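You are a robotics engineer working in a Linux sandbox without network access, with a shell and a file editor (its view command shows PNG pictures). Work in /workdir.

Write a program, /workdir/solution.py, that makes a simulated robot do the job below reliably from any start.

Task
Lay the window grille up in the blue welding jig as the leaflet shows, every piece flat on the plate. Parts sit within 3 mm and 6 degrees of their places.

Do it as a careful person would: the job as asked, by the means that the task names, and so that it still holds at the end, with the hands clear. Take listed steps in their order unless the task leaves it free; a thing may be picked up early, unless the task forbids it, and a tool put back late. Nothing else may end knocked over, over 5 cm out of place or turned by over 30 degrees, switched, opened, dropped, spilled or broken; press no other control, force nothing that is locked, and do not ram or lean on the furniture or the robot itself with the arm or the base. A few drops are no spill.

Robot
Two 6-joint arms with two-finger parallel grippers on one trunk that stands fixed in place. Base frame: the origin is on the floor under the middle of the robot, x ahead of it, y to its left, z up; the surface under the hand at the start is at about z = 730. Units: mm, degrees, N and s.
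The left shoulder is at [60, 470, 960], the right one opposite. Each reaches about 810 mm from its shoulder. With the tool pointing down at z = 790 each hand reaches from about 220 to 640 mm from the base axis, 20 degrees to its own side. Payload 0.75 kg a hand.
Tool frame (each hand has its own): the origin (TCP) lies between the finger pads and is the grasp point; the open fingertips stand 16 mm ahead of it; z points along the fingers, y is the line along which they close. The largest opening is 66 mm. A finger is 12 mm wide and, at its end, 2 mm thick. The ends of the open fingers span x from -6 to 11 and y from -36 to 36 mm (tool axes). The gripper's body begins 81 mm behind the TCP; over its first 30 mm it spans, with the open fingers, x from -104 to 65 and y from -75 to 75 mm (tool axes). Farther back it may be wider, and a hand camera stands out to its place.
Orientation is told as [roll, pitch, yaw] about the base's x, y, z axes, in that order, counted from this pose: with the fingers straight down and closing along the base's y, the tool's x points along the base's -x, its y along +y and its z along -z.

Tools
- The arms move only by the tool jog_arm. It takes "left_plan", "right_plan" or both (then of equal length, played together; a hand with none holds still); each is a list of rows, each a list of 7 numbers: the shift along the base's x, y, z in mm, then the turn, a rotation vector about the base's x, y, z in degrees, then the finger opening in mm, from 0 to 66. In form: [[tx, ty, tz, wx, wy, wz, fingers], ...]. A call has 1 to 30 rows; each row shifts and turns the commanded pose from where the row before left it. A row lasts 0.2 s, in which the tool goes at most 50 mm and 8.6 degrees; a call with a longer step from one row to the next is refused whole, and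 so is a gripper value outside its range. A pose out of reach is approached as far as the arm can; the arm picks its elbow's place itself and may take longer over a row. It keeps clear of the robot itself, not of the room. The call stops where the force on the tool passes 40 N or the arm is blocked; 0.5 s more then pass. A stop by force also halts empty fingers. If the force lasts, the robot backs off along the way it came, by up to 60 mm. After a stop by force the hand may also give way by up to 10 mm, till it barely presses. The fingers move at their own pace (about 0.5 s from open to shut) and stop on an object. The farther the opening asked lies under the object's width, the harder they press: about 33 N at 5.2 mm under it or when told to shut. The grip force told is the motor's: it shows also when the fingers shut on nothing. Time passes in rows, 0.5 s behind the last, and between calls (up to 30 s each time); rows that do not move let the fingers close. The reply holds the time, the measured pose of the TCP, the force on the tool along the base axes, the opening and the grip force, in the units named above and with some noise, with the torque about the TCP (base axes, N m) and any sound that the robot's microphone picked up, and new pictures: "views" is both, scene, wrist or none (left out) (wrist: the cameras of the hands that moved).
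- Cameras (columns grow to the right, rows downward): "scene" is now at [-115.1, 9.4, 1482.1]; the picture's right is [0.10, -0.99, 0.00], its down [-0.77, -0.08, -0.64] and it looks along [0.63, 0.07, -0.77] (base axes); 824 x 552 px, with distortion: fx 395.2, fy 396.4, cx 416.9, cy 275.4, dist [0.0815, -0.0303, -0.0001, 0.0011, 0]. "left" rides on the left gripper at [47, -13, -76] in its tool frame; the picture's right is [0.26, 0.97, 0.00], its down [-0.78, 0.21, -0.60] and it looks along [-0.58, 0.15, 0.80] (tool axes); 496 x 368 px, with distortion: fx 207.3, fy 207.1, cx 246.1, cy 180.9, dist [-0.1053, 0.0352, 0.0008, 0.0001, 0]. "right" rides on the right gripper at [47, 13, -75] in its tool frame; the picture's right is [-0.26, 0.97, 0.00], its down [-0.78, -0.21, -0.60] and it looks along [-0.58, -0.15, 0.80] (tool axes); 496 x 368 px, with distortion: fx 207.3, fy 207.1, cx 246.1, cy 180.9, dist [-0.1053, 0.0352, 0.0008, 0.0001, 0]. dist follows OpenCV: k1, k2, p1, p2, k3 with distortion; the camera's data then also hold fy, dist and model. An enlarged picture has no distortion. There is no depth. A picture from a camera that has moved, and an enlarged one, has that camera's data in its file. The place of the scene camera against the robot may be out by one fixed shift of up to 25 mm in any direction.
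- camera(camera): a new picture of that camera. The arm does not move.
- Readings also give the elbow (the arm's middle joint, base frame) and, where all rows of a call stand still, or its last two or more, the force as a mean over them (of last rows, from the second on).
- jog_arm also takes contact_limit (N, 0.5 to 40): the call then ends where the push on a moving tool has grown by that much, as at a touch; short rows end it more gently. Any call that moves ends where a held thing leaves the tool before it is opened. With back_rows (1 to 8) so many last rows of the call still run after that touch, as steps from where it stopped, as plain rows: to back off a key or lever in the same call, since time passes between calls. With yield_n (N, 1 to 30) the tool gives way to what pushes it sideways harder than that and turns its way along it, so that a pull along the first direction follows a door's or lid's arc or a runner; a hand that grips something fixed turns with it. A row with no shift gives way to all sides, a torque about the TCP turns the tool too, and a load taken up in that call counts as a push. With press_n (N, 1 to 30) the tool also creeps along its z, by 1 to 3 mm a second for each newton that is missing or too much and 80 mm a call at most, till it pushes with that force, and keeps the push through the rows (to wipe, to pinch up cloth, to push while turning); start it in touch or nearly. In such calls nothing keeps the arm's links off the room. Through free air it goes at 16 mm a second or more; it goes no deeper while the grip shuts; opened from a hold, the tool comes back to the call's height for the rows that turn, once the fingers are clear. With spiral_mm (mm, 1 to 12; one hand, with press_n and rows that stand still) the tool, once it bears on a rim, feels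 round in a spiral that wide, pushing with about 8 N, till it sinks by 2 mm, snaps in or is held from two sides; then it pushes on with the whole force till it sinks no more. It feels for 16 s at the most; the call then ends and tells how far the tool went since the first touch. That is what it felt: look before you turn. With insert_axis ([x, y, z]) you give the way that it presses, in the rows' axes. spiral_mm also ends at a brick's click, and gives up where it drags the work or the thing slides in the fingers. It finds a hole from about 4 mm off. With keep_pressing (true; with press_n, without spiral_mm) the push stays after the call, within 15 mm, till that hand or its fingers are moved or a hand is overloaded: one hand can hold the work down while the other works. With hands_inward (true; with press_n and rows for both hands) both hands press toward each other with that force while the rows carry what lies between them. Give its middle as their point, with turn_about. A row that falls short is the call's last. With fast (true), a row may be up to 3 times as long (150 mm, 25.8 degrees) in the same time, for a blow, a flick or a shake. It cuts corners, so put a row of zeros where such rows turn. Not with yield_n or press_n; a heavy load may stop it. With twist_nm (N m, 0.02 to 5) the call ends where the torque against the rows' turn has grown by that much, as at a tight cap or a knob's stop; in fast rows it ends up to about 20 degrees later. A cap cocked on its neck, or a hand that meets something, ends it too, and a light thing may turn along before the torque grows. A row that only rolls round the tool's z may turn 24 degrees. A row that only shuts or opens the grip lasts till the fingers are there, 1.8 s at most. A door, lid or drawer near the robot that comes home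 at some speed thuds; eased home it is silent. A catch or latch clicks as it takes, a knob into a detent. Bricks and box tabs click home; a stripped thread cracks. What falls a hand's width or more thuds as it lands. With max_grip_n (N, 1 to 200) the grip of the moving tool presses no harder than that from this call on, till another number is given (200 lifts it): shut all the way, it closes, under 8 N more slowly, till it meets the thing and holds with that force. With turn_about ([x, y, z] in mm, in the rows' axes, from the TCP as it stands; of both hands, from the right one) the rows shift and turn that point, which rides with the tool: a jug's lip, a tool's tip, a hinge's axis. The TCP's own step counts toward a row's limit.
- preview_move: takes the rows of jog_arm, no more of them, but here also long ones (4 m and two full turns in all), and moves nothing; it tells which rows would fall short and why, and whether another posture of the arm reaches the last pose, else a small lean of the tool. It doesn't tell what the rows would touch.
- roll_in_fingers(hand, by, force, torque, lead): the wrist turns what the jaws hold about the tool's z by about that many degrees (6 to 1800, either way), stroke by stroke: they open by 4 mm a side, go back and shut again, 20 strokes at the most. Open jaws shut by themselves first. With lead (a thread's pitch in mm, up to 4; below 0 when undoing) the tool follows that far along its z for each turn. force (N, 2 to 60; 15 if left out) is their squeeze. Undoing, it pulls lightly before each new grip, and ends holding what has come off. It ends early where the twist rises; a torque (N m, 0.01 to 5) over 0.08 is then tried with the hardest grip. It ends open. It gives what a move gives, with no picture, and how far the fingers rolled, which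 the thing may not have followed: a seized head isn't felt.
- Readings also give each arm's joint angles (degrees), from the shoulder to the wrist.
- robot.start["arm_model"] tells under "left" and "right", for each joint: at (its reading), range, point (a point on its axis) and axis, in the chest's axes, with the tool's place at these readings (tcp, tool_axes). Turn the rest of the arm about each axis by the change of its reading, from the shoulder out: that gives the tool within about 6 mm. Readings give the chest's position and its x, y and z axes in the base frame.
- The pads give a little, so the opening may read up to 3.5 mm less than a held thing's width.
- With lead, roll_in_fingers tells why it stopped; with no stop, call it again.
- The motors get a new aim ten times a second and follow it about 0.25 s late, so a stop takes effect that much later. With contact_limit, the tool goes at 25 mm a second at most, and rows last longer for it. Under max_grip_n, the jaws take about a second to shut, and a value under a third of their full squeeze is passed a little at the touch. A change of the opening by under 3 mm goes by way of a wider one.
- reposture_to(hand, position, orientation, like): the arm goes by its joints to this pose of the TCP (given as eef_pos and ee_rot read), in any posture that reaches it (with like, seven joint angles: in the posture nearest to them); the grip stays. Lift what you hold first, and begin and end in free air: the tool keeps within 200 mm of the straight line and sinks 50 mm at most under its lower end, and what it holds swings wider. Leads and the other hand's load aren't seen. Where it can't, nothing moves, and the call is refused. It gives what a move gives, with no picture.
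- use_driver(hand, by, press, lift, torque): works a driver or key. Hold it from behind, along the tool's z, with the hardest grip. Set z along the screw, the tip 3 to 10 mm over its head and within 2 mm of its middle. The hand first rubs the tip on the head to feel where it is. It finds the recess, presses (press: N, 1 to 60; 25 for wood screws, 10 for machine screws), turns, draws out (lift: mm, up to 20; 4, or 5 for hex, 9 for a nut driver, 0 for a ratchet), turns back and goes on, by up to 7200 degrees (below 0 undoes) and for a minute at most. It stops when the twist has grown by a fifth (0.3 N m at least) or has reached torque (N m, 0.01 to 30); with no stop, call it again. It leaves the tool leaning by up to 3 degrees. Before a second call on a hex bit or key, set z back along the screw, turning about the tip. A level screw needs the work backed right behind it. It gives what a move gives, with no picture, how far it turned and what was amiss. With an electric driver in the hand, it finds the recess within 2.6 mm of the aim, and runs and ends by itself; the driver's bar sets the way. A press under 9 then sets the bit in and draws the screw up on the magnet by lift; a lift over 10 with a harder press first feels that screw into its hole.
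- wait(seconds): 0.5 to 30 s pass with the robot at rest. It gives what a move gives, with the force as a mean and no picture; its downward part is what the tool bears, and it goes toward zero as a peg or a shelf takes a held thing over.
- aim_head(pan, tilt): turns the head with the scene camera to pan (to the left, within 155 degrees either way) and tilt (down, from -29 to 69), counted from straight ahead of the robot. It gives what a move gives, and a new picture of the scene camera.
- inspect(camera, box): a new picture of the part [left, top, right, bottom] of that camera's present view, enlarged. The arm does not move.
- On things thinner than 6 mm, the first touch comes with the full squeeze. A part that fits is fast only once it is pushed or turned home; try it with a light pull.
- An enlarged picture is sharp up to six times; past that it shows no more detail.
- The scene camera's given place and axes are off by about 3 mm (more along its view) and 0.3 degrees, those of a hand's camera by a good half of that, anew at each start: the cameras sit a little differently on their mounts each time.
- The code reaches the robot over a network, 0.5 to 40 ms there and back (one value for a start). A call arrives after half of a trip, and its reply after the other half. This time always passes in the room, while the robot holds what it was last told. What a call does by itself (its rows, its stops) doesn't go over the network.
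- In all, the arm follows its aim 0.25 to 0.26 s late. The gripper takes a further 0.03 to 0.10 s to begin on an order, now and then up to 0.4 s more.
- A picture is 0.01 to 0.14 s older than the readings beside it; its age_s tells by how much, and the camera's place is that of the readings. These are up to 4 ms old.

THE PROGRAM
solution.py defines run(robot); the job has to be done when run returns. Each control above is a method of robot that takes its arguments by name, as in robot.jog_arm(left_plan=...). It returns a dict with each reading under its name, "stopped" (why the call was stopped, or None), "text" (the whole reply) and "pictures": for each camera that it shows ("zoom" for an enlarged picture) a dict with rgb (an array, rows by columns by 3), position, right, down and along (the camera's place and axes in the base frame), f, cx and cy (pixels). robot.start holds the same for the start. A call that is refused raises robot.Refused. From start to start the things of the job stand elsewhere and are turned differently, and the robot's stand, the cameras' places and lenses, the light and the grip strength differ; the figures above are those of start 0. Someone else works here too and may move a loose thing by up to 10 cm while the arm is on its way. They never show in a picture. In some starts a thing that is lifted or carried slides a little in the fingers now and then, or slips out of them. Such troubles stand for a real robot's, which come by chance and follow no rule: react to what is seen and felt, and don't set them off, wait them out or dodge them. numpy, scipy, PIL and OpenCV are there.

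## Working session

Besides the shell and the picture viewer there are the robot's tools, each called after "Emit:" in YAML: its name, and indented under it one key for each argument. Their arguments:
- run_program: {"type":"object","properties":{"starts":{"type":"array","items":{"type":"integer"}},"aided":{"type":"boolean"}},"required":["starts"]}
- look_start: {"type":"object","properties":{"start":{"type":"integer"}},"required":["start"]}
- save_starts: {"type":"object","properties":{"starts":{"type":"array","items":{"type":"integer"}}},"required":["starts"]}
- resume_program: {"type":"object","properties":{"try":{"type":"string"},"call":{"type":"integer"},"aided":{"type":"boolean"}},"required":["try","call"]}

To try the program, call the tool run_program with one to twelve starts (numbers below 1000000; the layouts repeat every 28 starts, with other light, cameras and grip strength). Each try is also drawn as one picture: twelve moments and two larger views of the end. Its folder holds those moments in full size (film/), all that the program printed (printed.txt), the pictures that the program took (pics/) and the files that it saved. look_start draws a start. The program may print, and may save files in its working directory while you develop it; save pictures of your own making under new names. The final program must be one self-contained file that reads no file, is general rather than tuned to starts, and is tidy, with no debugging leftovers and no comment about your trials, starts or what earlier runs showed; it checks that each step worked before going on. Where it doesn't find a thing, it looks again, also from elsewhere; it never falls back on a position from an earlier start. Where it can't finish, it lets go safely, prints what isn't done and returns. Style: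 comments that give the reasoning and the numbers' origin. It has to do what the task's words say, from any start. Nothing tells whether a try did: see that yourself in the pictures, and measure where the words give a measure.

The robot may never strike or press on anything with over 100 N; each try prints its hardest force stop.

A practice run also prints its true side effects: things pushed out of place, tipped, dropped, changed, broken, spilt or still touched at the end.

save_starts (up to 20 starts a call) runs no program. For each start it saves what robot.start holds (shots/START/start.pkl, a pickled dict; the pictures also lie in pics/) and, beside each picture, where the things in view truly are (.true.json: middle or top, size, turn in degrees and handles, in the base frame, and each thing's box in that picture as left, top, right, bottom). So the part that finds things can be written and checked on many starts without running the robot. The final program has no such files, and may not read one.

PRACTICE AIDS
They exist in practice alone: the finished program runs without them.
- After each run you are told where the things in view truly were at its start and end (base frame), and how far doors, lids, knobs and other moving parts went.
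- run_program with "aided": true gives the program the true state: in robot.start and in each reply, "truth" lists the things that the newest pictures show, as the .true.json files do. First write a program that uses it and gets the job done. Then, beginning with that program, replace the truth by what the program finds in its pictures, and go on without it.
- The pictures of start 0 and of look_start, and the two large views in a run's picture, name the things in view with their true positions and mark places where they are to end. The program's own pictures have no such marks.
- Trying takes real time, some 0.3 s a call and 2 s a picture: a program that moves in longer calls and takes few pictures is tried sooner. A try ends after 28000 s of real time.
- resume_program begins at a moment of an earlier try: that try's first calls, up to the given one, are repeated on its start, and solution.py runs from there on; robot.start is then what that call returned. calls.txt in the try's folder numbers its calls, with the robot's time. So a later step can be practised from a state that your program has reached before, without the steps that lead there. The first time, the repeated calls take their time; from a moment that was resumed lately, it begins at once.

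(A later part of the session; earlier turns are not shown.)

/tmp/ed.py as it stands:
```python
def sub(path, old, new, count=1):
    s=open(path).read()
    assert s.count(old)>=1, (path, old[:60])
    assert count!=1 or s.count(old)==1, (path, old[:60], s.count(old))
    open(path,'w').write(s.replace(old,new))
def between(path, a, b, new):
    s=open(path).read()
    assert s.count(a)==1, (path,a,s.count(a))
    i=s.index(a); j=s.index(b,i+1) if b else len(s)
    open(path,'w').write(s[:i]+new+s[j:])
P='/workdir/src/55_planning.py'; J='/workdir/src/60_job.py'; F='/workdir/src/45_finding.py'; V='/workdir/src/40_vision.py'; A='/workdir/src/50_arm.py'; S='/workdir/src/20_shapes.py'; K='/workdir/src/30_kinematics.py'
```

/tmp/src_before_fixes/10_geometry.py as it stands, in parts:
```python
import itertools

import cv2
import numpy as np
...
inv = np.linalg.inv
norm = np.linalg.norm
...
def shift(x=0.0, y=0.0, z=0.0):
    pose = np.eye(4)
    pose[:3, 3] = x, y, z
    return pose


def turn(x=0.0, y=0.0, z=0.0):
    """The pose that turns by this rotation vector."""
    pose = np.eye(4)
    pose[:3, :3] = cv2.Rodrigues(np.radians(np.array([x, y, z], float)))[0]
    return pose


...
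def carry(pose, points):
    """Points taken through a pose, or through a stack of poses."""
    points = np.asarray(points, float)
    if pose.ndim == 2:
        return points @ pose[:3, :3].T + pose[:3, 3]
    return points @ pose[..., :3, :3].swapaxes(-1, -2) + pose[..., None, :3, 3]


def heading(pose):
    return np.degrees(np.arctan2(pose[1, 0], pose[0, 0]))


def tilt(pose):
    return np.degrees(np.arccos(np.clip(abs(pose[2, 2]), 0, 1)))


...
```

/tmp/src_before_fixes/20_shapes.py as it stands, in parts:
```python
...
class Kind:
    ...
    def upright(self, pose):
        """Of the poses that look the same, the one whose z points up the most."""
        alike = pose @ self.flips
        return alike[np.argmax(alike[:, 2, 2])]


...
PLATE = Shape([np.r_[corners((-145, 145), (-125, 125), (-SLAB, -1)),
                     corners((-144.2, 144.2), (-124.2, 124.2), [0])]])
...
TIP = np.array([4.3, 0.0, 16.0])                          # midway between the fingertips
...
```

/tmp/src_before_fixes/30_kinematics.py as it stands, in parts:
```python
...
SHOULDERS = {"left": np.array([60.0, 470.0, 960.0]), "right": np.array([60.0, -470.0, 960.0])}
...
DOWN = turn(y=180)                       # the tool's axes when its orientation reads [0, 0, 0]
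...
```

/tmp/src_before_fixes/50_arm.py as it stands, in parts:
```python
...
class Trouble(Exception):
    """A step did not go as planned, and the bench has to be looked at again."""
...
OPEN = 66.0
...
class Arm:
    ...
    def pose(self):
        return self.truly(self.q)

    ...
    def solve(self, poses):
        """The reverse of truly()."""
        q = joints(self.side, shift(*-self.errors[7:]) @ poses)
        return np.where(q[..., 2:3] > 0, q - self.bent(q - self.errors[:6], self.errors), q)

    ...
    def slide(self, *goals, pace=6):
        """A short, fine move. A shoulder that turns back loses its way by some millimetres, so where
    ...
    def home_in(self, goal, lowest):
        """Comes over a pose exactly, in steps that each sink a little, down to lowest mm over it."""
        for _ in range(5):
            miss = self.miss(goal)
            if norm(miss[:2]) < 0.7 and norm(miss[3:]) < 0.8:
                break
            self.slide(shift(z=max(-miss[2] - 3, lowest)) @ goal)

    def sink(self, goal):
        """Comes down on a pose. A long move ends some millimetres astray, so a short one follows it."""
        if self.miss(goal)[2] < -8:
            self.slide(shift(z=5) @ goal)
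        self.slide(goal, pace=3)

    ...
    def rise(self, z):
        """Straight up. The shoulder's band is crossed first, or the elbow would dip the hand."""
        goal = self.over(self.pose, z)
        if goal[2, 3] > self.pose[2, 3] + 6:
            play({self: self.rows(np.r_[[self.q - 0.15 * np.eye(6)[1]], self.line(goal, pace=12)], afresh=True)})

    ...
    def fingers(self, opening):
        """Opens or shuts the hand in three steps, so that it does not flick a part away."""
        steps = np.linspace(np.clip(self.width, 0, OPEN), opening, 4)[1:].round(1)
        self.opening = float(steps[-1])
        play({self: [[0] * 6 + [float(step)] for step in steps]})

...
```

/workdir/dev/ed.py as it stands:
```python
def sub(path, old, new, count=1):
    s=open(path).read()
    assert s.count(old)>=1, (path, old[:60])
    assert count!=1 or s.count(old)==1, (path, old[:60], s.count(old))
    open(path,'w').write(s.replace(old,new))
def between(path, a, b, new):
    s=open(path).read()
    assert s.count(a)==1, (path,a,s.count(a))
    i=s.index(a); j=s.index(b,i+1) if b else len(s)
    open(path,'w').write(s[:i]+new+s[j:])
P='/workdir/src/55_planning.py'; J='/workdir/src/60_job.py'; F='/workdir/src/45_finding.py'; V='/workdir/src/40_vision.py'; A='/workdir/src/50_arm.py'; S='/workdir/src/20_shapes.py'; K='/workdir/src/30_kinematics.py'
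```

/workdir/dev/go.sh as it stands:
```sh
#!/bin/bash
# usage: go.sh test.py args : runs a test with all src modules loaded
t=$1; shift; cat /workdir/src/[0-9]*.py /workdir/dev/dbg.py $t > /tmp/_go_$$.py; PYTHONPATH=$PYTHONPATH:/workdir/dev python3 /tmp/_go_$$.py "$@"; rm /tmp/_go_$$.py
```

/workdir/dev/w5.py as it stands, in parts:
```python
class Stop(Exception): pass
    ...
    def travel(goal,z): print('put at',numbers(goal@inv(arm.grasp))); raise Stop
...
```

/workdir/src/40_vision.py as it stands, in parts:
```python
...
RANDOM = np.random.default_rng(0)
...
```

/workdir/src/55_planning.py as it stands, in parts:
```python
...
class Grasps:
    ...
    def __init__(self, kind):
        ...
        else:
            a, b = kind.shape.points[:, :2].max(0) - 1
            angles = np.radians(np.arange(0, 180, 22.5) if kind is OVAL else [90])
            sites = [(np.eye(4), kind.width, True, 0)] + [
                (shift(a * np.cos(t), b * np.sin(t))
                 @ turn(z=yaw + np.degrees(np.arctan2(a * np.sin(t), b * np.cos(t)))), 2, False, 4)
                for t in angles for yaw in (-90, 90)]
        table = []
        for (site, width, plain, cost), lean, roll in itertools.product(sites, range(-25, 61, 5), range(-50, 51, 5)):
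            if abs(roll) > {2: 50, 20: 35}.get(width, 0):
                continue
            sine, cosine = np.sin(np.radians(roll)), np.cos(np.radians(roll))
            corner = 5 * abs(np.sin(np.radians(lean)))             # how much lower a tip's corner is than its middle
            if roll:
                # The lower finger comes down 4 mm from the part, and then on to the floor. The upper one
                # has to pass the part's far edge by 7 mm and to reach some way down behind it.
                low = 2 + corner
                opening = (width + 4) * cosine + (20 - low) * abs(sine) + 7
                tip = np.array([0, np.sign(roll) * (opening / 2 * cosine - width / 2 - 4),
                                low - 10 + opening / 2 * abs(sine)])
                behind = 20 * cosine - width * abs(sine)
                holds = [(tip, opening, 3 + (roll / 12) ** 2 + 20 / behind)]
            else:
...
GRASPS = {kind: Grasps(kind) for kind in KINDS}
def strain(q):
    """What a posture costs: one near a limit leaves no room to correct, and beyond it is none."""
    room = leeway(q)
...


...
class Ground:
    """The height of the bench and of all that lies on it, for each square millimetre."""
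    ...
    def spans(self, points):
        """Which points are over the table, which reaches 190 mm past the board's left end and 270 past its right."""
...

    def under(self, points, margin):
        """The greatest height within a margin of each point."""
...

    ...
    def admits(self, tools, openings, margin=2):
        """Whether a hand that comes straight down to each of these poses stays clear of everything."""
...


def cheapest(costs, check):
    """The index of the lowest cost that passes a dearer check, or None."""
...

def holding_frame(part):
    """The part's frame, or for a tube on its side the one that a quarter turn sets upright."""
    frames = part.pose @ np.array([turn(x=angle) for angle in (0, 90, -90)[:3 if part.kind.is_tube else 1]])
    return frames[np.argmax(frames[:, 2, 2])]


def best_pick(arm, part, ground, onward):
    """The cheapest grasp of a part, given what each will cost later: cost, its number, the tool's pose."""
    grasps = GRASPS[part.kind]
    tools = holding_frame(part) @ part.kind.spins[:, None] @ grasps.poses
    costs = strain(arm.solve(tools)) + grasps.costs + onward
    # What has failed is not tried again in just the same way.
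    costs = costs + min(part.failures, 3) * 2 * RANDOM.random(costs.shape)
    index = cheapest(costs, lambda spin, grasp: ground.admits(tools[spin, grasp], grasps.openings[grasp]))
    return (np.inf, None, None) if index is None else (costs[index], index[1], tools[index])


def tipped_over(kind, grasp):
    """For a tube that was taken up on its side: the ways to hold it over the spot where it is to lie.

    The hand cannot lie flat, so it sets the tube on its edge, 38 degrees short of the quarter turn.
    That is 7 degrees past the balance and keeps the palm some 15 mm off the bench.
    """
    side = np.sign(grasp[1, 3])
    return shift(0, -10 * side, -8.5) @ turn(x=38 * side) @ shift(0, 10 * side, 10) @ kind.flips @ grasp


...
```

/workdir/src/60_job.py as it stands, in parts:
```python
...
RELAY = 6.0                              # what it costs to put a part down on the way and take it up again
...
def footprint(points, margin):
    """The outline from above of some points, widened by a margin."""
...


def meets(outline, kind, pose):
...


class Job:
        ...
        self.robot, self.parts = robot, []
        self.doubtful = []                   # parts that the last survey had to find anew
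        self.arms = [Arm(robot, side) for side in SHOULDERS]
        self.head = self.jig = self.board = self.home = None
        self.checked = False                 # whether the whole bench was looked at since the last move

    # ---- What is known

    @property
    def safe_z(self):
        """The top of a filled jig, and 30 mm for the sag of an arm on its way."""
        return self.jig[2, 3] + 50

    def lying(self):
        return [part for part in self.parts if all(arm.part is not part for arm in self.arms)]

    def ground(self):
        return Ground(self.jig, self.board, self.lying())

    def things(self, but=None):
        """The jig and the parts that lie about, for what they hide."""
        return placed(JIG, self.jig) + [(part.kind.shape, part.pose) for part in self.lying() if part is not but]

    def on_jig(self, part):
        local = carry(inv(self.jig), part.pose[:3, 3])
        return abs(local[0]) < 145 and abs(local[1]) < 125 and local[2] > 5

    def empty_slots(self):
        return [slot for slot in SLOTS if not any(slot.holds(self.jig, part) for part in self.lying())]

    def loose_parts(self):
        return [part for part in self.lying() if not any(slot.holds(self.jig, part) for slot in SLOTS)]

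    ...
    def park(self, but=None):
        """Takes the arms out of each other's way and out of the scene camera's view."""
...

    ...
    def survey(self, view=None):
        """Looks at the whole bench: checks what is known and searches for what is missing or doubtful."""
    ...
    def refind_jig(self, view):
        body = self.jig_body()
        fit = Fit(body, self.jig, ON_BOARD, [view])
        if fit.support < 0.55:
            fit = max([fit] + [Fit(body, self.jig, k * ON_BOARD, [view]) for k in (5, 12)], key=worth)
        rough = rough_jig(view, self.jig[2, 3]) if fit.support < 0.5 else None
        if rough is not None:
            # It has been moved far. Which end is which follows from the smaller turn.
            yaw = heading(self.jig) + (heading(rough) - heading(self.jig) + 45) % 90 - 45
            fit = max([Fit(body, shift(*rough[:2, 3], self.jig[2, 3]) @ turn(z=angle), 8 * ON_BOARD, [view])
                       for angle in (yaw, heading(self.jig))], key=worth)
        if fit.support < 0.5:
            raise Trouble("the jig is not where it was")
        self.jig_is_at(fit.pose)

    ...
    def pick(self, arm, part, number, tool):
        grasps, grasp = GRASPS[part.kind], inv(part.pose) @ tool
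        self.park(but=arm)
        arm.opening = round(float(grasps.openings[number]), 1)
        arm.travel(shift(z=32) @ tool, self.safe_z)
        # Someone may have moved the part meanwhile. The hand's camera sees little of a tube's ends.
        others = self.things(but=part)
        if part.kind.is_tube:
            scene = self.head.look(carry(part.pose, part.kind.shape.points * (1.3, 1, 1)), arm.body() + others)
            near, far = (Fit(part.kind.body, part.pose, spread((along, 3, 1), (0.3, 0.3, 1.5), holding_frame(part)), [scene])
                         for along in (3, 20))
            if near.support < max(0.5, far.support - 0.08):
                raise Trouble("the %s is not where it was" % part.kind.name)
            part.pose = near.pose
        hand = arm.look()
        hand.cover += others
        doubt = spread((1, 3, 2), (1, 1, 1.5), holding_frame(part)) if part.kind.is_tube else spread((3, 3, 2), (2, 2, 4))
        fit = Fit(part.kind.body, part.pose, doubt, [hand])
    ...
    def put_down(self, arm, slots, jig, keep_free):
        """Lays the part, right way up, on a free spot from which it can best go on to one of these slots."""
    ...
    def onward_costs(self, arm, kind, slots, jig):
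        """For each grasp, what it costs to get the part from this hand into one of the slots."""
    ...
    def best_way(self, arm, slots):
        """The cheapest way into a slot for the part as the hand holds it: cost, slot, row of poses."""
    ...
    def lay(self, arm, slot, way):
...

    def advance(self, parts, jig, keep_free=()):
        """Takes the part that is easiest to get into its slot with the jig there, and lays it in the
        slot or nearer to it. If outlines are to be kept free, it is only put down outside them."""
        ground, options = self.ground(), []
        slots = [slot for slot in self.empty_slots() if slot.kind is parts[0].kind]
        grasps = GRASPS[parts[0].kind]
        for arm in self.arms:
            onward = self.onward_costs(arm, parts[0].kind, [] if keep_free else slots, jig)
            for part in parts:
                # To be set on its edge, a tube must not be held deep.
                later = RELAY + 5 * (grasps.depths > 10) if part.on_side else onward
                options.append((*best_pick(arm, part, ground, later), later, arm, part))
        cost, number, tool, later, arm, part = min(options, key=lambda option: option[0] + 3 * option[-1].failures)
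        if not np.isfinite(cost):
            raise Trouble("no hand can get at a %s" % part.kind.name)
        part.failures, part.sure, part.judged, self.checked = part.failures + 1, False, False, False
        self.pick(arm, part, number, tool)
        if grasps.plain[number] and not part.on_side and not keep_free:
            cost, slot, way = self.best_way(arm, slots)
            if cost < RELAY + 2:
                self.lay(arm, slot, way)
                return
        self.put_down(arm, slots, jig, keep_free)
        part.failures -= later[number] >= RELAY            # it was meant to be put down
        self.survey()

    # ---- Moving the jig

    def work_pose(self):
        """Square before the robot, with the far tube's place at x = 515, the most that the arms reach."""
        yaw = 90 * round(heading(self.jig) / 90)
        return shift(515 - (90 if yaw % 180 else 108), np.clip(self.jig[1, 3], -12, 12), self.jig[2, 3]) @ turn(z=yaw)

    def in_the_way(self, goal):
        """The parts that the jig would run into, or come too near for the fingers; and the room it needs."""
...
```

View /tmp/x.jpg

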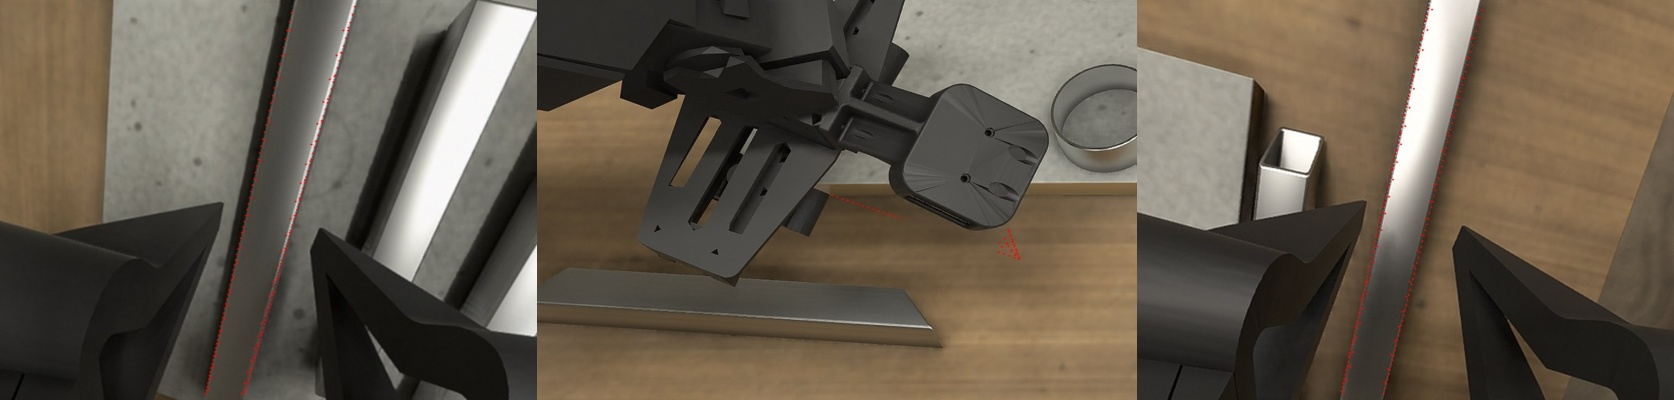

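```bash
cd /workdir; grep -h -A14 "PICK.* w2 " runs/02[0-4]*/dev.txt | grep "PICK\|fingers 0\|tip in\|TROUBLE\|PUT " | sed -E 's/ +/ /g; s/\[ /[/g; s/^\[([0-9]+) [0-9]+s\]/\1/; s/ q \[.*//' | cut -c1-120 | head -30; cat dev/t7.py; dev/go.sh dev/t7.py 2>&1 | tail -45 | cut -c1-170
```

```text
541 PICK right HOOP(476,-74,780 y60 t0) roll 0 lean -5 w2 open 10 tip [0.0 24.9 2.5]
552 fingers 0 -> 3.2 grip 33.2
554 tip in part [0.5 24.4 3.6] roll 1.7 lean -4.8
674 PICK left OVAL(410,48,786 y91 t0) roll 0 lean -0 w2 open 17 tip [35.0 9.5 -2.0]
685 fingers 0 -> 2.6 grip 33.3
687 tip in part [-35.2 -7.3 -0.0] roll 2.9 lean -1.7
689 tip in part [-35.1 -7.3 -0.1] roll 2.4 lean -1.6
603 PICK right OVAL(754,-285,769 y44 t1) roll 0 lean -40 w2 open 17 tip [26.8 17.6 2.5]
613 fingers 0 -> 3.0 grip 21.8
615 tip in part [-24.8 -18.2 3.9] roll -1.9 lean -40.5
523 PICK left HOOP(479,85,785 y90 t0) roll 0 lean -5 w2 open 10 tip [0.0 24.9 3.0]
534 fingers 0 -> 2.9 grip 31.4
536 tip in part [-11.9 21.5 0.7] roll 0.5 lean -5.8
538 tip in part [-11.6 21.0 0.3] roll 1.1 lean -3.5
655 PICK right OVAL(699,-271,770 y96 t1) roll 0 lean 25 w2 open 17 tip [35.0 9.5 0.0]
664 fingers 0 -> 3.6 grip 33.1
666 tip in part [34.3 7.5 -1.6] roll -1.6 lean 24.2
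668 tip in part [34.4 7.5 -1.8] roll -1.4 lean 24.0
for s in range(28):
    arms,jig,board,parts=fake_world(s); row=[]; t0=time.time()
    for p in parts:
        G=Ground(jig,board,[o for o in parts if KINDS.index(o.kind)>=KINDS.index(p.kind)])
        c,i,T=min((best_pick(a,p,G,0) for a in arms),key=lambda r:r[0])
        if c>11:
            if i is None: row.append(p.kind.name[:8]+" NONE %s %.0f"%(p.pose[:3,3],tilt(p.pose))); continue
            g=GRASPS[p.kind]; R=g.poses[i]
            row.append('%s c%.0f roll%.0f tilt%.0f w%d x%.0f'%(p.kind.name[:8],c,np.degrees(np.arcsin(R[2,1])),tilt(R),g.widths[i],carry(R,TIP)[0]))
    if row: print(s,'; '.join(row))
2 square-c c12 roll-25 tilt35 w20 x0
4 square-c c17 roll-35 tilt40 w20 x-0
5 long mit c16 roll-35 tilt36 w20 x-0
15 square-c c16 roll-30 tilt36 w20 x-20
16 square-c c13 roll-30 tilt38 w20 x0
17 square-c c13 roll-30 tilt31 w20 x0
19 brass ov NONE [ 768.00 -326.00  751.00] 0
20 square-c c15 roll-30 tilt38 w20 x0
21 square-c NONE [ 770.00  322.00  751.00] 0
22 square-c c13 roll-30 tilt30 w20 x0
23 long mit c13 roll-30 tilt31 w20 x0
```

```bash
cd /workdir; head -20 src/10_geometry.py; PYTHONPATH=dev python3 - <<'EOF'
from ed import *
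sub(P,'''    @property
    def on_side(self):
        """Whether it has to be turned over before it fits."""
        return tilt(self.pose) > 45
''','''    @property
    def frame(self):
        """Its frame, or for a tube on its side the one that a quarter turn sets upright."""
        frames = self.pose @ np.array([turn(x=angle) for angle in (0, 90, -90)[:3 if self.kind.is_tube else 1]])
        return frames[np.argmax(frames[:, 2, 2])]

    @property
    def on_side(self):
        """Whether it has to be turned over before it fits."""
        return tilt(self.pose) > 45

    @property
    def on_edge(self):
        """Whether it stands so that it has to be pushed over first."""
        return tilt(self.frame) > (39 if self.kind.is_tube else 60)
''')
between(P,"def holding_frame(part):","def best_pick(","")
sub(P,"tools = holding_frame(part) @ part.kind.spins","tools = part.frame @ part.kind.spins")
sub(J,"holding_frame(part)","part.frame",2)
sub(P,'''            if abs(roll) > {2: 50, 20: 35}.get(width, 0):
                continue
''','''            if roll and width > 20:
                continue
''')
sub(P,"range(-25, 61, 5), range(-50, 51, 5)):","range(-25, 56, 5), range(-20, 21, 5)):")
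between(P,"                # The lower finger comes down 4 mm","            else:\n                depths",'''                # The lower finger comes down beside the part, and then on to the floor. The upper one has
                # to pass the part's far edge by 7 mm and to reach some way down behind it. With more
                # than 20 degrees of roll the part stays gripped by its edges, and drops out.
                low, holds = 2 + corner, []
                for room, extra in ((7, 5), (4, 7)):
                    opening = (width + room) * cosine + (20 - low) * abs(sine) + 7
                    tip = np.array([0, np.sign(roll) * (opening / 2 * cosine - width / 2 - room),
                                    low - 10 + opening / 2 * abs(sine)])
                    holds.append((tip, opening, extra + (roll / 12) ** 2))
''')
sub(P,'''def tipped_over(kind, grasp):''','''def best_rake(arm, part, ground, others):
    """The cheapest way to draw a part nearer with the fingertips, as with a rake; others is the ground without it.

    Spread fingers go behind a tube and keep it square; nearly shut ones hook into a ring. That takes
    no exact aim and allows more slant than a grasp. Gives cost, opening, and the tool's first and last pose.
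    """
    edges = carry(part.pose, np.linspace(*part.kind.shape.edges[:, :2].swapaxes(0, 1), 14).reshape(-1, 3))
    top = edges[:, 2].max() if part.on_edge else part.pose[2, 3] + 10
    yaws, beyond = np.arange(0, 360, 15), (-6, 0, 6)
    if part.kind.is_tube or part.on_edge:
        across = part.pose if part.kind.is_tube else part.pose @ turn(y=90) @ turn(z=0)
        yaws, beyond = heading(across) + np.array([90, 270]) * 1.0 - 90 * (not part.kind.is_tube), range(18, 44, 4)
    opening, lengths = OPEN if part.kind.is_tube else 4.0, np.arange(0, 170, 10)
    hooks = list(itertools.product(beyond, range(0, 56, 5), (11, 7)))
    hands = np.array([shift(x, 0, -depth) @ turn(y=-slant) @ DOWN @ shift(*-TIP) for x, slant, depth in hooks])
    extras = np.array([RELAY + 3 + (slant / 45) ** 2 + 2 * (depth < 10) for _, slant, depth in hooks])
    best, floor = (np.inf, opening, None, None), others.under(edges, 0).max() + 1
    for yaw in yaws:
        starts, pulls = shift(*part.pose[:2, 3], top) @ turn(z=yaw) @ hands, np.outer(lengths, -turn(z=yaw)[:3, 0])
        costs = strain(arm.solve(starts)) + extras + min(part.failures, 3) * 2 * RANDOM.random(len(hooks))
        hook = cheapest(costs, lambda i: ground.admits(starts[i], opening, 4))
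        if hook is None:
            continue
        tools, swept = np.array([shift(*pull) @ starts[hook] for pull in pulls]), edges + pulls[:, None]
        free = (np.isfinite(strain(arm.solve(tools))) & others.admits(tools, opening)
                & ((others.under(swept, 8) < floor) | (lengths < 20)[:, None]).all(1)
                & others.spans(swept).all(1) & (swept[..., 0] > 260).all(1))
        # Within 560 mm of the shoulder any grasp will do, if there is room for the fingers.
        far = norm((part.pose[:3, 3] + pulls - SHOULDERS[arm.side])[:, :2], axis=1)
        totals = costs[hook] + np.maximum(far - 560, 0) / 20 + 2 * (others.under(swept, 20) > floor).any(1) + lengths / 200
        totals[~np.logical_and.accumulate(free) | (lengths < 40)] = np.inf
        if totals.min() < best[0]:
            best = totals.min(), opening, tools[0], tools[np.argmin(totals)]
    return best


def tipped_over(kind, grasp):''')
sub(P,'''        across = part.pose if part.kind.is_tube else part.pose @ turn(y=90) @ turn(z=0)
        yaws, beyond = heading(across) + np.array([90, 270]) * 1.0 - 90 * (not part.kind.is_tube), range(18, 44, 4)
''','''        across = part.frame @ (turn(z=90) if part.kind.is_tube else turn(y=90))
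        yaws, beyond = (heading(across), heading(across) + 180), range(18, 44, 4)
''')
# ---- job
sub(J,'''        if fit.support < 0.5:
            raise Trouble("the %s is not under the hand" % part.kind.name)''','''        if fit.support < (0.4 if part.kind.is_tube else 0.5):
            raise Trouble("the %s is not under the hand" % part.kind.name)''')
between(J,"    def advance(self, parts","    # ---- Moving the jig",'''    # ---- One part's next move

    def transfer(self, arm, part, number, tool, slots, jig, keep_free):
        """Takes a part up and lays it in one of the slots, or else puts it down nearer to them."""
        self.pick(arm, part, number, tool)
        if GRASPS[part.kind].plain[number] and not part.on_side and not keep_free:
            cost, slot, way = self.best_way(arm, slots)
            if cost < RELAY + 2:
                self.lay(arm, slot, way)
                return
        self.put_down(arm, slots, jig, keep_free)
        self.survey()

    def rake(self, arm, part, opening, start, end):
        self.park(but=arm)
        arm.opening = opening
        arm.travel(shift(z=25) @ start, self.safe_z)
        arm.home_in(start, 15)
        arm.sink(start)
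        arm.slide(end)
        part.pose = end @ inv(start) @ part.pose
        arm.rise(self.safe_z)
        self.survey()

    def advance(self, parts, jig, keep_free=(), make_room=True):
        """Moves the part that is easiest to get into its slot with the jig there: into the slot, or nearer
        to it. If outlines are to be kept free, it is only put down outside them."""
        ground, options, kind = self.ground(), [], parts[0].kind
        slots = [slot for slot in self.empty_slots() if slot.kind is kind]
        for arm in self.arms:
            onward = self.onward_costs(arm, kind, [] if keep_free else slots, jig)
            for part in parts:
                # To be set on its edge, a tube must not be held deep.
                later = RELAY + 5 * (GRASPS[kind].depths > 10) if part.on_side else onward
                cost, *grasp = best_pick(arm, part, ground, later + (np.inf if part.on_edge else 0))
                options.append((cost, part, partial(self.transfer, arm, part, *grasp, slots, jig, keep_free)))
                if cost > RELAY + 3:
                    cost, *rake = best_rake(arm, part, ground, self.ground(but=part))
                    options.append((cost, part, partial(self.rake, arm, part, *rake)))
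        cost, part, move = min(options, key=lambda option: option[0] + 3 * option[1].failures)
        if np.isfinite(cost):
            part.failures, part.sure, part.judged, self.checked = part.failures + 1, False, False, False
            move()
            return
        # Its nearest neighbour may be what is in the way.
        outlines = [footprint(carry(part.pose, kind.shape.points), margin) for margin in (5, 20, 50, 90)]
        near = [other for outline in outlines for other in self.loose_parts()
                if other is not part and meets(outline, other.kind, other.pose)]
        if not (make_room and near):
            raise Trouble("no hand can get at a %s" % kind.name)
        self.advance(near[:1], jig, [*keep_free, outlines[-1], footprint(carry(self.jig, PLATE.points), 20)], False)

''')
sub(J,'''    def ground(self):
        return Ground(self.jig, self.board, self.lying())
''','''    def ground(self, but=None):
        return Ground(self.jig, self.board, [part for part in self.lying() if part is not but])
''')
sub('/workdir/src/10_geometry.py',"import itertools\n","import itertools\nfrom functools import partial\n")
EOF
grep -n "failures" src/*.py
```

```text
import itertools

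import cv2
import numpy as np
from scipy import ndimage
from scipy.spatial import ConvexHull
from scipy.spatial.transform import Rotation

inv = np.linalg.inv
norm = np.linalg.norm


# ----------------------------------------------------------------------------------------------
# Poses: 4 x 4 matrices in mm; angles in degrees.
# ----------------------------------------------------------------------------------------------

def shift(x=0.0, y=0.0, z=0.0):
    pose = np.eye(4)
    pose[:3, 3] = x, y, z
    return pose
src/55_planning.py:10:        self.failures = 0
src/55_planning.py:245:    costs = costs + min(part.failures, 3) * 2 * RANDOM.random(costs.shape)
src/55_planning.py:269:        costs = strain(arm.solve(starts)) + extras + min(part.failures, 3) * 2 * RANDOM.random(len(hooks))
src/60_job.py:155:        taken = self.parts + [part for part in self.doubtful if part.failures > 3]
src/60_job.py:158:            part.failures = max([0] + [old.failures for old in self.doubtful
src/60_job.py:424:            part.failures = 0
src/60_job.py:433:        part.failures, part.sure = part.failures + 1, False
src/60_job.py:478:        cost, part, move = min(options, key=lambda option: option[0] + 3 * option[1].failures)
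src/60_job.py:480:            part.failures, part.sure, part.judged, self.checked = part.failures + 1, False, False, False
```

```bash
cd /workdir; ls src dev; wc -l src/*; cat src/55_planning.py
```

```text
dev:
an1.py
an2.py
an3.py
an4.py
an5.py
b1.py
base0.py
calarm.pkl
calarm.py
calarm2.py
caljig.py
dbg.py
e.sh
e1.py
e2.py
e3.py
e4.py
e5.py
e6.py
ed.py
fake.py
fing.pkl
fing.py
fing2.py
go.sh
kin0.py
left_id.npz
mont.py
plot.py
right_id.npz
s.sh
servo0.py
slips.py
sol_020.py
sol_024.py
st.py
t1.py
t2.py
t3.py
t4.py
t5.py
t6.py
t7.py
tail.py
u1.py
u2.py
u3.py
u4.py
u5.py
v1.py
v2.py
v3.py
v4.py
v5.py
vis0.py
w1.py
w2.py
w3.py
w4.py
w5.py
x1.py
x2.py
x3.py
x4.py
xarm.py

src:
10_geometry.py
20_shapes.py
30_kinematics.py
40_vision.py
45_finding.py
50_arm.py
55_planning.py
60_job.py
    72 src/10_geometry.py
   155 src/20_shapes.py
    66 src/30_kinematics.py
   262 src/40_vision.py
   250 src/45_finding.py
   287 src/50_arm.py
   313 src/55_planning.py
   657 src/60_job.py
  2062 total


# ----------------------------------------------------------------------------------------------
# Planning: where each part belongs, how it can be held, and what hand and arm can get at.
# ----------------------------------------------------------------------------------------------

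class Part:
    def __init__(self, kind, pose):
        self.kind, self.pose = kind, kind.upright(pose)
        self.failures = 0
        self.sure = True                     # whether it has lain untouched since it was last found
        self.judged = False                  # whether a hand's camera has measured it in the jig

    @property
    def frame(self):
        """Its frame, or for a tube on its side the one that a quarter turn sets upright."""
        frames = self.pose @ np.array([turn(x=angle) for angle in (0, 90, -90)[:3 if self.kind.is_tube else 1]])
        return frames[np.argmax(frames[:, 2, 2])]

    @property
    def on_side(self):
        """Whether it has to be turned over before it fits."""
        return tilt(self.pose) > 45

    @property
    def on_edge(self):
        """Whether it stands so that it has to be pushed over first."""
        return tilt(self.frame) > (39 if self.kind.is_tube else 60)


def dipped(place, way, angle):
    """The pose tilted so that the side toward this direction is the lower one."""
    return nudged(place, np.r_[0, 0, 0, angle * np.cross([0, 0, 1], way)])


class Slot:
    """A part's place in the jig's frame, and the ways into it, each a row of poses.

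    The arm is good to 1.5 mm and the slots leave 0.5 mm, so the jig itself has to guide the part.
    """

    def __init__(self, kind, x, y, yaw, sides):
        self.kind, self.place = kind, shift(x, y, 10) @ turn(z=yaw)
        self.ways = np.array([self.way(unit(np.array([*side, 0.0]))) for side in sides])
        # A part that stands no farther off the plate is past the pins' tops or the tubes' round edges.
        self.depth = 5.5 if kind.is_tube else 17
        # The direction in which the jig leaves it more play than the task does.
        self.free = self.place[:3, 0] if kind.is_mitred else np.array([0, kind is SQUARE, 0])

    def way(self, side):
        if self.kind is LONG:
            # Down over the chamfers of the blocks, which lead it in.
            steps = [(1.5, 16, 0), (1.5, 9, 0), (1.5, 1, 0)]
        elif self.kind is SHORT:
            # Outside its place the gap between the mitres is wider. It dips into the gap there, just
            # over the blocks, and as it comes in the mitres centre it.
            steps = [(5, 24, 0), (5, 15, 0), (1.8, 13.5, 0), (1.5, 1, 0)]
        elif self.kind is BAR:
            # One end goes in first and is pushed up to the frame, so that the other end passes too.
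            steps = [(-3, 19.5, 4.5), (3, 18.5, 4.5), (2.5, 14.5, 0), (0.5, 13.5, 0), (0.5, 1, 0)]
        else:
            # Likewise a ring: its low side is pushed into the corner, and it is levelled there,
            # 7.5 mm deep, where the fingers are still clear of the tubes. It drops the rest.
            steps = [(-3.5, 19.5, 12), (3.5, 18, 12), (2.5, 13, 0), (0, 12.5, 0)]
        return [shift(*(along * side + [0, 0, up])) @ dipped(self.place, side, angle) for along, up, angle in steps]

    def misfit(self, jig, pose):
        """How far a part is from its place, in mm, in degrees, and in mm that it stands off the plate."""
        local = inv(jig @ self.place) @ self.kind.upright(pose)
        turned = 0 if self.kind.is_round else min(abs(heading(local @ spin)) for spin in self.kind.spins)
        return norm(local[:2, 3]), turned, carry(local, self.kind.shape.points)[:, 2].max() - 10

    def holds(self, jig, part):
        """The task allows 3 mm and 6 degrees; the rest is kept back for the errors of seeing."""
        return part.kind is self.kind and np.all(np.less(self.misfit(jig, part.pose), (2.5, 5, 1.8)))


# The leaflet's picture from above, with the places measured between the jig's pins and blocks.
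SLOTS = ([Slot(LONG, 0, j * 89.5, 90 - j * 90, [(0, j)]) for j in (-1, 1)]
         + [Slot(SHORT, i * 109.8, 0, -i * 90, [(i, 0)]) for i in (-1, 1)]
         + [Slot(BAR, i * 36.56, 0, 90, [(0, -1), (0, 1)]) for i in (-1, 1)]
         + [Slot(SQUARE, i * 73.15, 0, 45, [(-1, 0), (1, 0)]) for i in (-1, 1)]
         + [Slot(HOOP, i * 73.15, j * 53, 0, [(-1, j), (1, j)]) for i, j in SIGNS]
         + [Slot(OVAL, 0, j * 39.7, 90, [(-1, j), (1, j)]) for j in (-1, 1)])


class Grasps:
    """The ways to hold a kind of part, as poses of the tool in the part's frame.

    Far parts need a slanting hand. A lean about the closing line leaves the part as it lies; a roll
    across it, a pinch on a ring's wall or a hold off the middle is only good for fetching it nearer.
    Only plain grasps can lay a part in the jig.
    """

    def __init__(self, kind):
        if kind.is_tube:
            sites = [(shift(x) @ turn(z=yaw), 20, x == 0, abs(x) / 8) for x in range(-60, 61, 20) for yaw in (0, 180)]
        else:
            a, b = kind.shape.points[:, :2].max(0) - 1
            angles = np.radians(np.arange(0, 180, 22.5) if kind is OVAL else [90])
            sites = [(np.eye(4), kind.width, True, 0)] + [
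                (shift(a * np.cos(t), b * np.sin(t))
                 @ turn(z=yaw + np.degrees(np.arctan2(a * np.sin(t), b * np.cos(t)))), 2, False, 4)
                for t in angles for yaw in (-90, 90)]
        table = []
        for (site, width, plain, cost), lean, roll in itertools.product(sites, range(-25, 56, 5), range(-20, 21, 5)):
            if roll and width > 20:
                continue
            sine, cosine = np.sin(np.radians(roll)), np.cos(np.radians(roll))
            corner = 5 * abs(np.sin(np.radians(lean)))             # how much lower a tip's corner is than its middle
            if roll:
                # The lower finger comes down beside the part, and then on to the floor. The upper one has
                # to pass the part's far edge by 7 mm and to reach some way down behind it. With more
                # than 20 degrees of roll the part stays gripped by its edges, and drops out.
                low, holds = 2 + corner, []
                for room, extra in ((7, 5), (4, 7)):
                    opening = (width + room) * cosine + (20 - low) * abs(sine) + 7
                    tip = np.array([0, np.sign(roll) * (opening / 2 * cosine - width / 2 - room),
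                                    low - 10 + opening / 2 * abs(sine)])
                    holds.append((tip, opening, extra + (roll / 12) ** 2))
            else:
                depths = ((13, 0), (8, 1)) if kind.is_tube else ((10, 0), (7, 2))
                holds = [(np.array([0, 0, 10 - depth]), min(width + room, OPEN), extra + more)
                         for depth, extra in depths for room, more in ((15, 0), (8, 3))]
            for tip, opening, extra in holds:
                # As the fingers shut, the part rolls till it lies flat between them.
                hand, height = turn(y=-lean) @ DOWN @ shift(*-TIP), tip[2] * cosine - tip[1] * sine
                # With the hand's camera low the view is poor, and the hand is near the bench.
                table.append((site @ shift(*tip) @ turn(x=roll) @ hand, site @ shift(z=height) @ hand, 10 - height,
                              opening, width, bool(roll), plain and not roll and lean < 50,
                              cost + extra + ((lean + 5) / 28) ** 2))
        (self.poses, self.shut, self.depths, self.openings, self.widths, self.rolled, self.plain,
         self.costs) = map(np.array, zip(*table))


GRASPS = {kind: Grasps(kind) for kind in KINDS}


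def strain(q):
    """What a posture costs: one near a limit leaves no room to correct, and beyond it is none."""
    room = leeway(q)
    return np.where(room > 0, (np.maximum(38 - q[..., 2], 0) / 13) ** 2 + 1 / (0.3 + 0.5 * abs(room)), np.inf)


def blade_points():
    """Points all over the last 31 mm of one finger, close enough not to miss a ring's wall."""
    tip, root = np.array(FINGER_SECTIONS[:2], float)
    return np.array([[x, y, z] for share in (0, 0.1, 0.2, 0.3, 0.45, 0.6, 0.8, 1)
                     for z, x0, x1, y0, y1 in [tip + share * (root - tip)]
                     for x in np.linspace(x0, x1, 4) for y in (y0, y1)])


class Ground:
    """The height of the bench and of all that lies on it, for each square millimetre."""

    CORNER = np.array([100, -750])
    BLADE = blade_points()
    BULK = np.concatenate([a + np.outer(np.linspace(0, 1, 7), b - a) for a, b, _, _ in PALM.edges
                           if min(a[2], b[2]) > -90])

    def __init__(self, jig, board, parts):
        self.table, self.middle = board[2, 3] - SLAB, board[1, 3]
        self.heights = np.full((850, 1500), self.table, np.float32)
        self.heights[:70] += 130                                   # the robot's own platform
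        solids = [carry(pose, shape.points) for shape, pose in placed(BOARD, board) + placed(JIG, jig)]
        for part in parts:
            pieces = part.kind.shape.solids
            if part.kind.is_tube:                                  # in slices, as it may slope
                cuts = np.linspace(-1, 1, 13) * pieces[0][:, 0].max()
                pieces = [np.clip(pieces[0], (a, -10, -10), (b, 10, 10)) for a, b in zip(cuts, cuts[1:])]
            solids += [carry(part.pose, piece) for piece in pieces]
        for solid in sorted(solids, key=lambda solid: solid[:, 2].max()):
            self.paint(solid, solid[:, 2].max())
        self.widened = {}

    def paint(self, points, z):
        outline = cv2.convexHull(np.rint(8 * (points[:, 1::-1] - self.CORNER[::-1])).astype(np.int32))
        cv2.fillConvexPoly(self.heights, outline, float(z), shift=3)

    def spans(self, points):
        """Which points are over the table, which reaches 190 mm past the board's left end and 270 past its right."""
        return abs(points[..., 1] - self.middle + 40) < 665

    def under(self, points, margin):
        """The greatest height within a margin of each point."""
        if margin not in self.widened:
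            disc = cv2.getStructuringElement(cv2.MORPH_ELLIPSE, (2 * margin + 1,) * 2)
            self.widened[margin] = cv2.dilate(self.heights, disc)
        cells = np.clip(np.rint(points[..., :2] - self.CORNER), 0, np.array(self.heights.shape) - 1).astype(int)
        return self.widened[margin][cells[..., 0], cells[..., 1]]

    @classmethod
    def blades(cls, tools, openings):
        blade = cls.BLADE + np.multiply.outer(np.broadcast_to(openings, len(tools)), [[0, 0.5, 0]])
        return carry(tools, np.concatenate([blade, blade * [1, -1, 1]], 1))

    def admits(self, tools, openings, margin=2):
        """Whether a hand that comes straight down to each of these poses stays clear of everything."""
        blades, bulk = self.blades(tools, openings), carry(tools, self.BULK)
        return ((blades[..., 2] > self.under(blades, margin) + 1).all(1)
                & (bulk[..., 2] > self.under(bulk, 12) + 5).all(1))


def cheapest(costs, check):
    """The index of the lowest cost that passes a dearer check, or None."""
    order = np.argsort(costs, axis=None)[:np.isfinite(costs).sum()]
    for i in range(0, len(order), 200):
        index = np.unravel_index(order[i:i + 200], costs.shape)
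        passed = np.flatnonzero(check(*index))
        if len(passed):
            return tuple(k[passed[0]] for k in index)
    return None


def laying_costs(arm, slot, jig, grasps, ground, eye, graze=0):
    """What it costs to lay a part in a slot, for each of its spins, the slot's ways and these grasps.

    The fingertips may graze what is under them by so many mm; the soft arm just stays that much higher.
    """
    tools = (jig @ slot.ways)[None, :, :, None] @ (slot.kind.spins[:, None] @ grasps)[:, None, None]
    costs = strain(arm.solve(tools)).max(2)
    # Levelling swings the wrist away from the low side. Toward the shoulder, that would turn it back.
    outward = unit(tools[:, :, 0, :, :2, 3] - SHOULDERS[arm.side][:2])
    sides = unit((jig @ slot.ways)[:, 1, :2, 3] - (jig @ slot.ways)[:, 0, :2, 3] + 1e-6)
    costs += 1.5 * np.maximum((outward * sides[:, None]).sum(-1), 0) * (not slot.kind.is_mitred)
    if slot.kind.is_tube:
        # Only the scene camera, at eye, can tell where a tube's ends are.
        ends = carry(inv(grasps), corners(np.array([-1, 1]) * (slot.kind.shape.radius - 8), [0], [10]))
        eyes = np.repeat(carry(inv(tools[:, :, 0]), eye[None]), 2, -2)
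        hidden = PALM.hides(np.broadcast_to(ends, eyes.shape).reshape(-1, 3), eyes.reshape(-1, 3), 0)
        costs += 2.5 * hidden.reshape(*costs.shape, 2).all(-1)
    index = np.nonzero(np.isfinite(costs))
    for step, room in ((1, 0), (-1, 8)):
        clear = ground.admits(shift(z=graze) @ tools[:, :, step][index], slot.kind.width + room, 1)
        costs[tuple(k[~clear] for k in index)] = np.inf
    return costs


def best_pick(arm, part, ground, onward):
    """The cheapest grasp of a part, given what each will cost later: cost, its number, the tool's pose."""
    grasps = GRASPS[part.kind]
    tools = part.frame @ part.kind.spins[:, None] @ grasps.poses
    costs = strain(arm.solve(tools)) + grasps.costs + onward
    # What has failed is not tried again in just the same way.
    costs = costs + min(part.failures, 3) * 2 * RANDOM.random(costs.shape)
    index = cheapest(costs, lambda spin, grasp: ground.admits(tools[spin, grasp], grasps.openings[grasp]))
    return (np.inf, None, None) if index is None else (costs[index], index[1], tools[index])


def best_rake(arm, part, ground, others):
    """The cheapest way to draw a part nearer with the fingertips, as with a rake; others is the ground without it.

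    Spread fingers go behind a tube and keep it square; nearly shut ones hook into a ring. That takes
    no exact aim and allows more slant than a grasp. Gives cost, opening, and the tool's first and last pose.
    """
    edges = carry(part.pose, np.linspace(*part.kind.shape.edges[:, :2].swapaxes(0, 1), 14).reshape(-1, 3))
    top = edges[:, 2].max() if part.on_edge else part.pose[2, 3] + 10
    yaws, beyond = np.arange(0, 360, 15), (-6, 0, 6)
    if part.kind.is_tube or part.on_edge:
        across = part.frame @ (turn(z=90) if part.kind.is_tube else turn(y=90))
        yaws, beyond = (heading(across), heading(across) + 180), range(18, 44, 4)
    opening, lengths = OPEN if part.kind.is_tube else 4.0, np.arange(0, 170, 10)
    hooks = list(itertools.product(beyond, range(0, 56, 5), (11, 7)))
    hands = np.array([shift(x, 0, -depth) @ turn(y=-slant) @ DOWN @ shift(*-TIP) for x, slant, depth in hooks])
    extras = np.array([RELAY + 3 + (slant / 45) ** 2 + 2 * (depth < 10) for _, slant, depth in hooks])
    best, floor = (np.inf, opening, None, None), others.under(edges, 0).max() + 1
    for yaw in yaws:
        starts, pulls = shift(*part.pose[:2, 3], top) @ turn(z=yaw) @ hands, np.outer(lengths, -turn(z=yaw)[:3, 0])
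        costs = strain(arm.solve(starts)) + extras + min(part.failures, 3) * 2 * RANDOM.random(len(hooks))
        hook = cheapest(costs, lambda i: ground.admits(starts[i], opening, 4))
        if hook is None:
            continue
        tools, swept = np.array([shift(*pull) @ starts[hook] for pull in pulls]), edges + pulls[:, None]
        free = (np.isfinite(strain(arm.solve(tools))) & others.admits(tools, opening)
                & ((others.under(swept, 8) < floor) | (lengths < 20)[:, None]).all(1)
                & others.spans(swept).all(1) & (swept[..., 0] > 260).all(1))
        # Within 560 mm of the shoulder any grasp will do, if there is room for the fingers.
        far = norm((part.pose[:3, 3] + pulls - SHOULDERS[arm.side])[:, :2], axis=1)
        totals = costs[hook] + np.maximum(far - 560, 0) / 20 + 2 * (others.under(swept, 20) > floor).any(1) + lengths / 200
        totals[~np.logical_and.accumulate(free) | (lengths < 40)] = np.inf
        if totals.min() < best[0]:
            best = totals.min(), opening, tools[0], tools[np.argmin(totals)]
    return best


def tipped_over(kind, grasp):
    """For a tube that was taken up on its side: the ways to hold it over the spot where it is to lie.

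    The hand cannot lie flat, so it sets the tube on its edge, 38 degrees short of the quarter turn.
    That is 7 degrees past the balance and keeps the palm some 15 mm off the bench.
    """
    side = np.sign(grasp[1, 3])
    return shift(0, -10 * side, -8.5) @ turn(x=38 * side) @ shift(0, 10 * side, 10) @ kind.flips @ grasp


def free_spots(kind, ground, board, jig, count):
    """Random level poses where a part would lie steady and touch nothing, and what each costs."""
    # The table reaches 110 mm in front of the board and 190 mm past its left end; 80 mm past its
    # right end lies a cloth.
    low, high = np.array([250, board[1, 3] - 490]), np.array([750, board[1, 3] + 600])
    places = np.r_[RANDOM.uniform(low, high - (110, 0), (16000, 2)), carry(jig, RANDOM.uniform(-70, 70, (4000, 3)))[:, :2]]
    poses = flat_poses(*places.T, 0, heading(jig) + 15 * RANDOM.integers(24, size=len(places)))
    a, b = kind.shape.points[:, :2].max(0)
    feet = ground.under(carry(poses, corners((-0.7 * a, 0, 0.7 * a), (-b - 4, b + 4), [0])), 0)
    poses[:, 2, 3] = feet.min(1) + 10
    poses = poses[(np.ptp(feet, axis=1) < 1) & (feet.min(1) < jig[2, 3] + 1)]
    grid = corners(np.linspace(-a, a, int(a / 4) + 2), np.linspace(-b, b, int(b / 4) + 2), [0])
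    points = carry(poses, grid[norm(grid[:, :2] / (a, b), axis=1) < (1.05 if kind in (HOOP, OVAL) else 2)])
    level = poses[:, 2, 3] - 10
    good = (ground.under(points, 6).max(1) < level + 1) & ((points[..., :2] > low) & (points[..., :2] < high)).all((1, 2))
    costs = 1.5 * (ground.under(points, 20).max(1) > level + 1) + 1.0 * (level > jig[2, 3] - 1)
    chosen = RANDOM.permutation(np.flatnonzero(good))[:count]
    return poses[chosen], costs[chosen]
```

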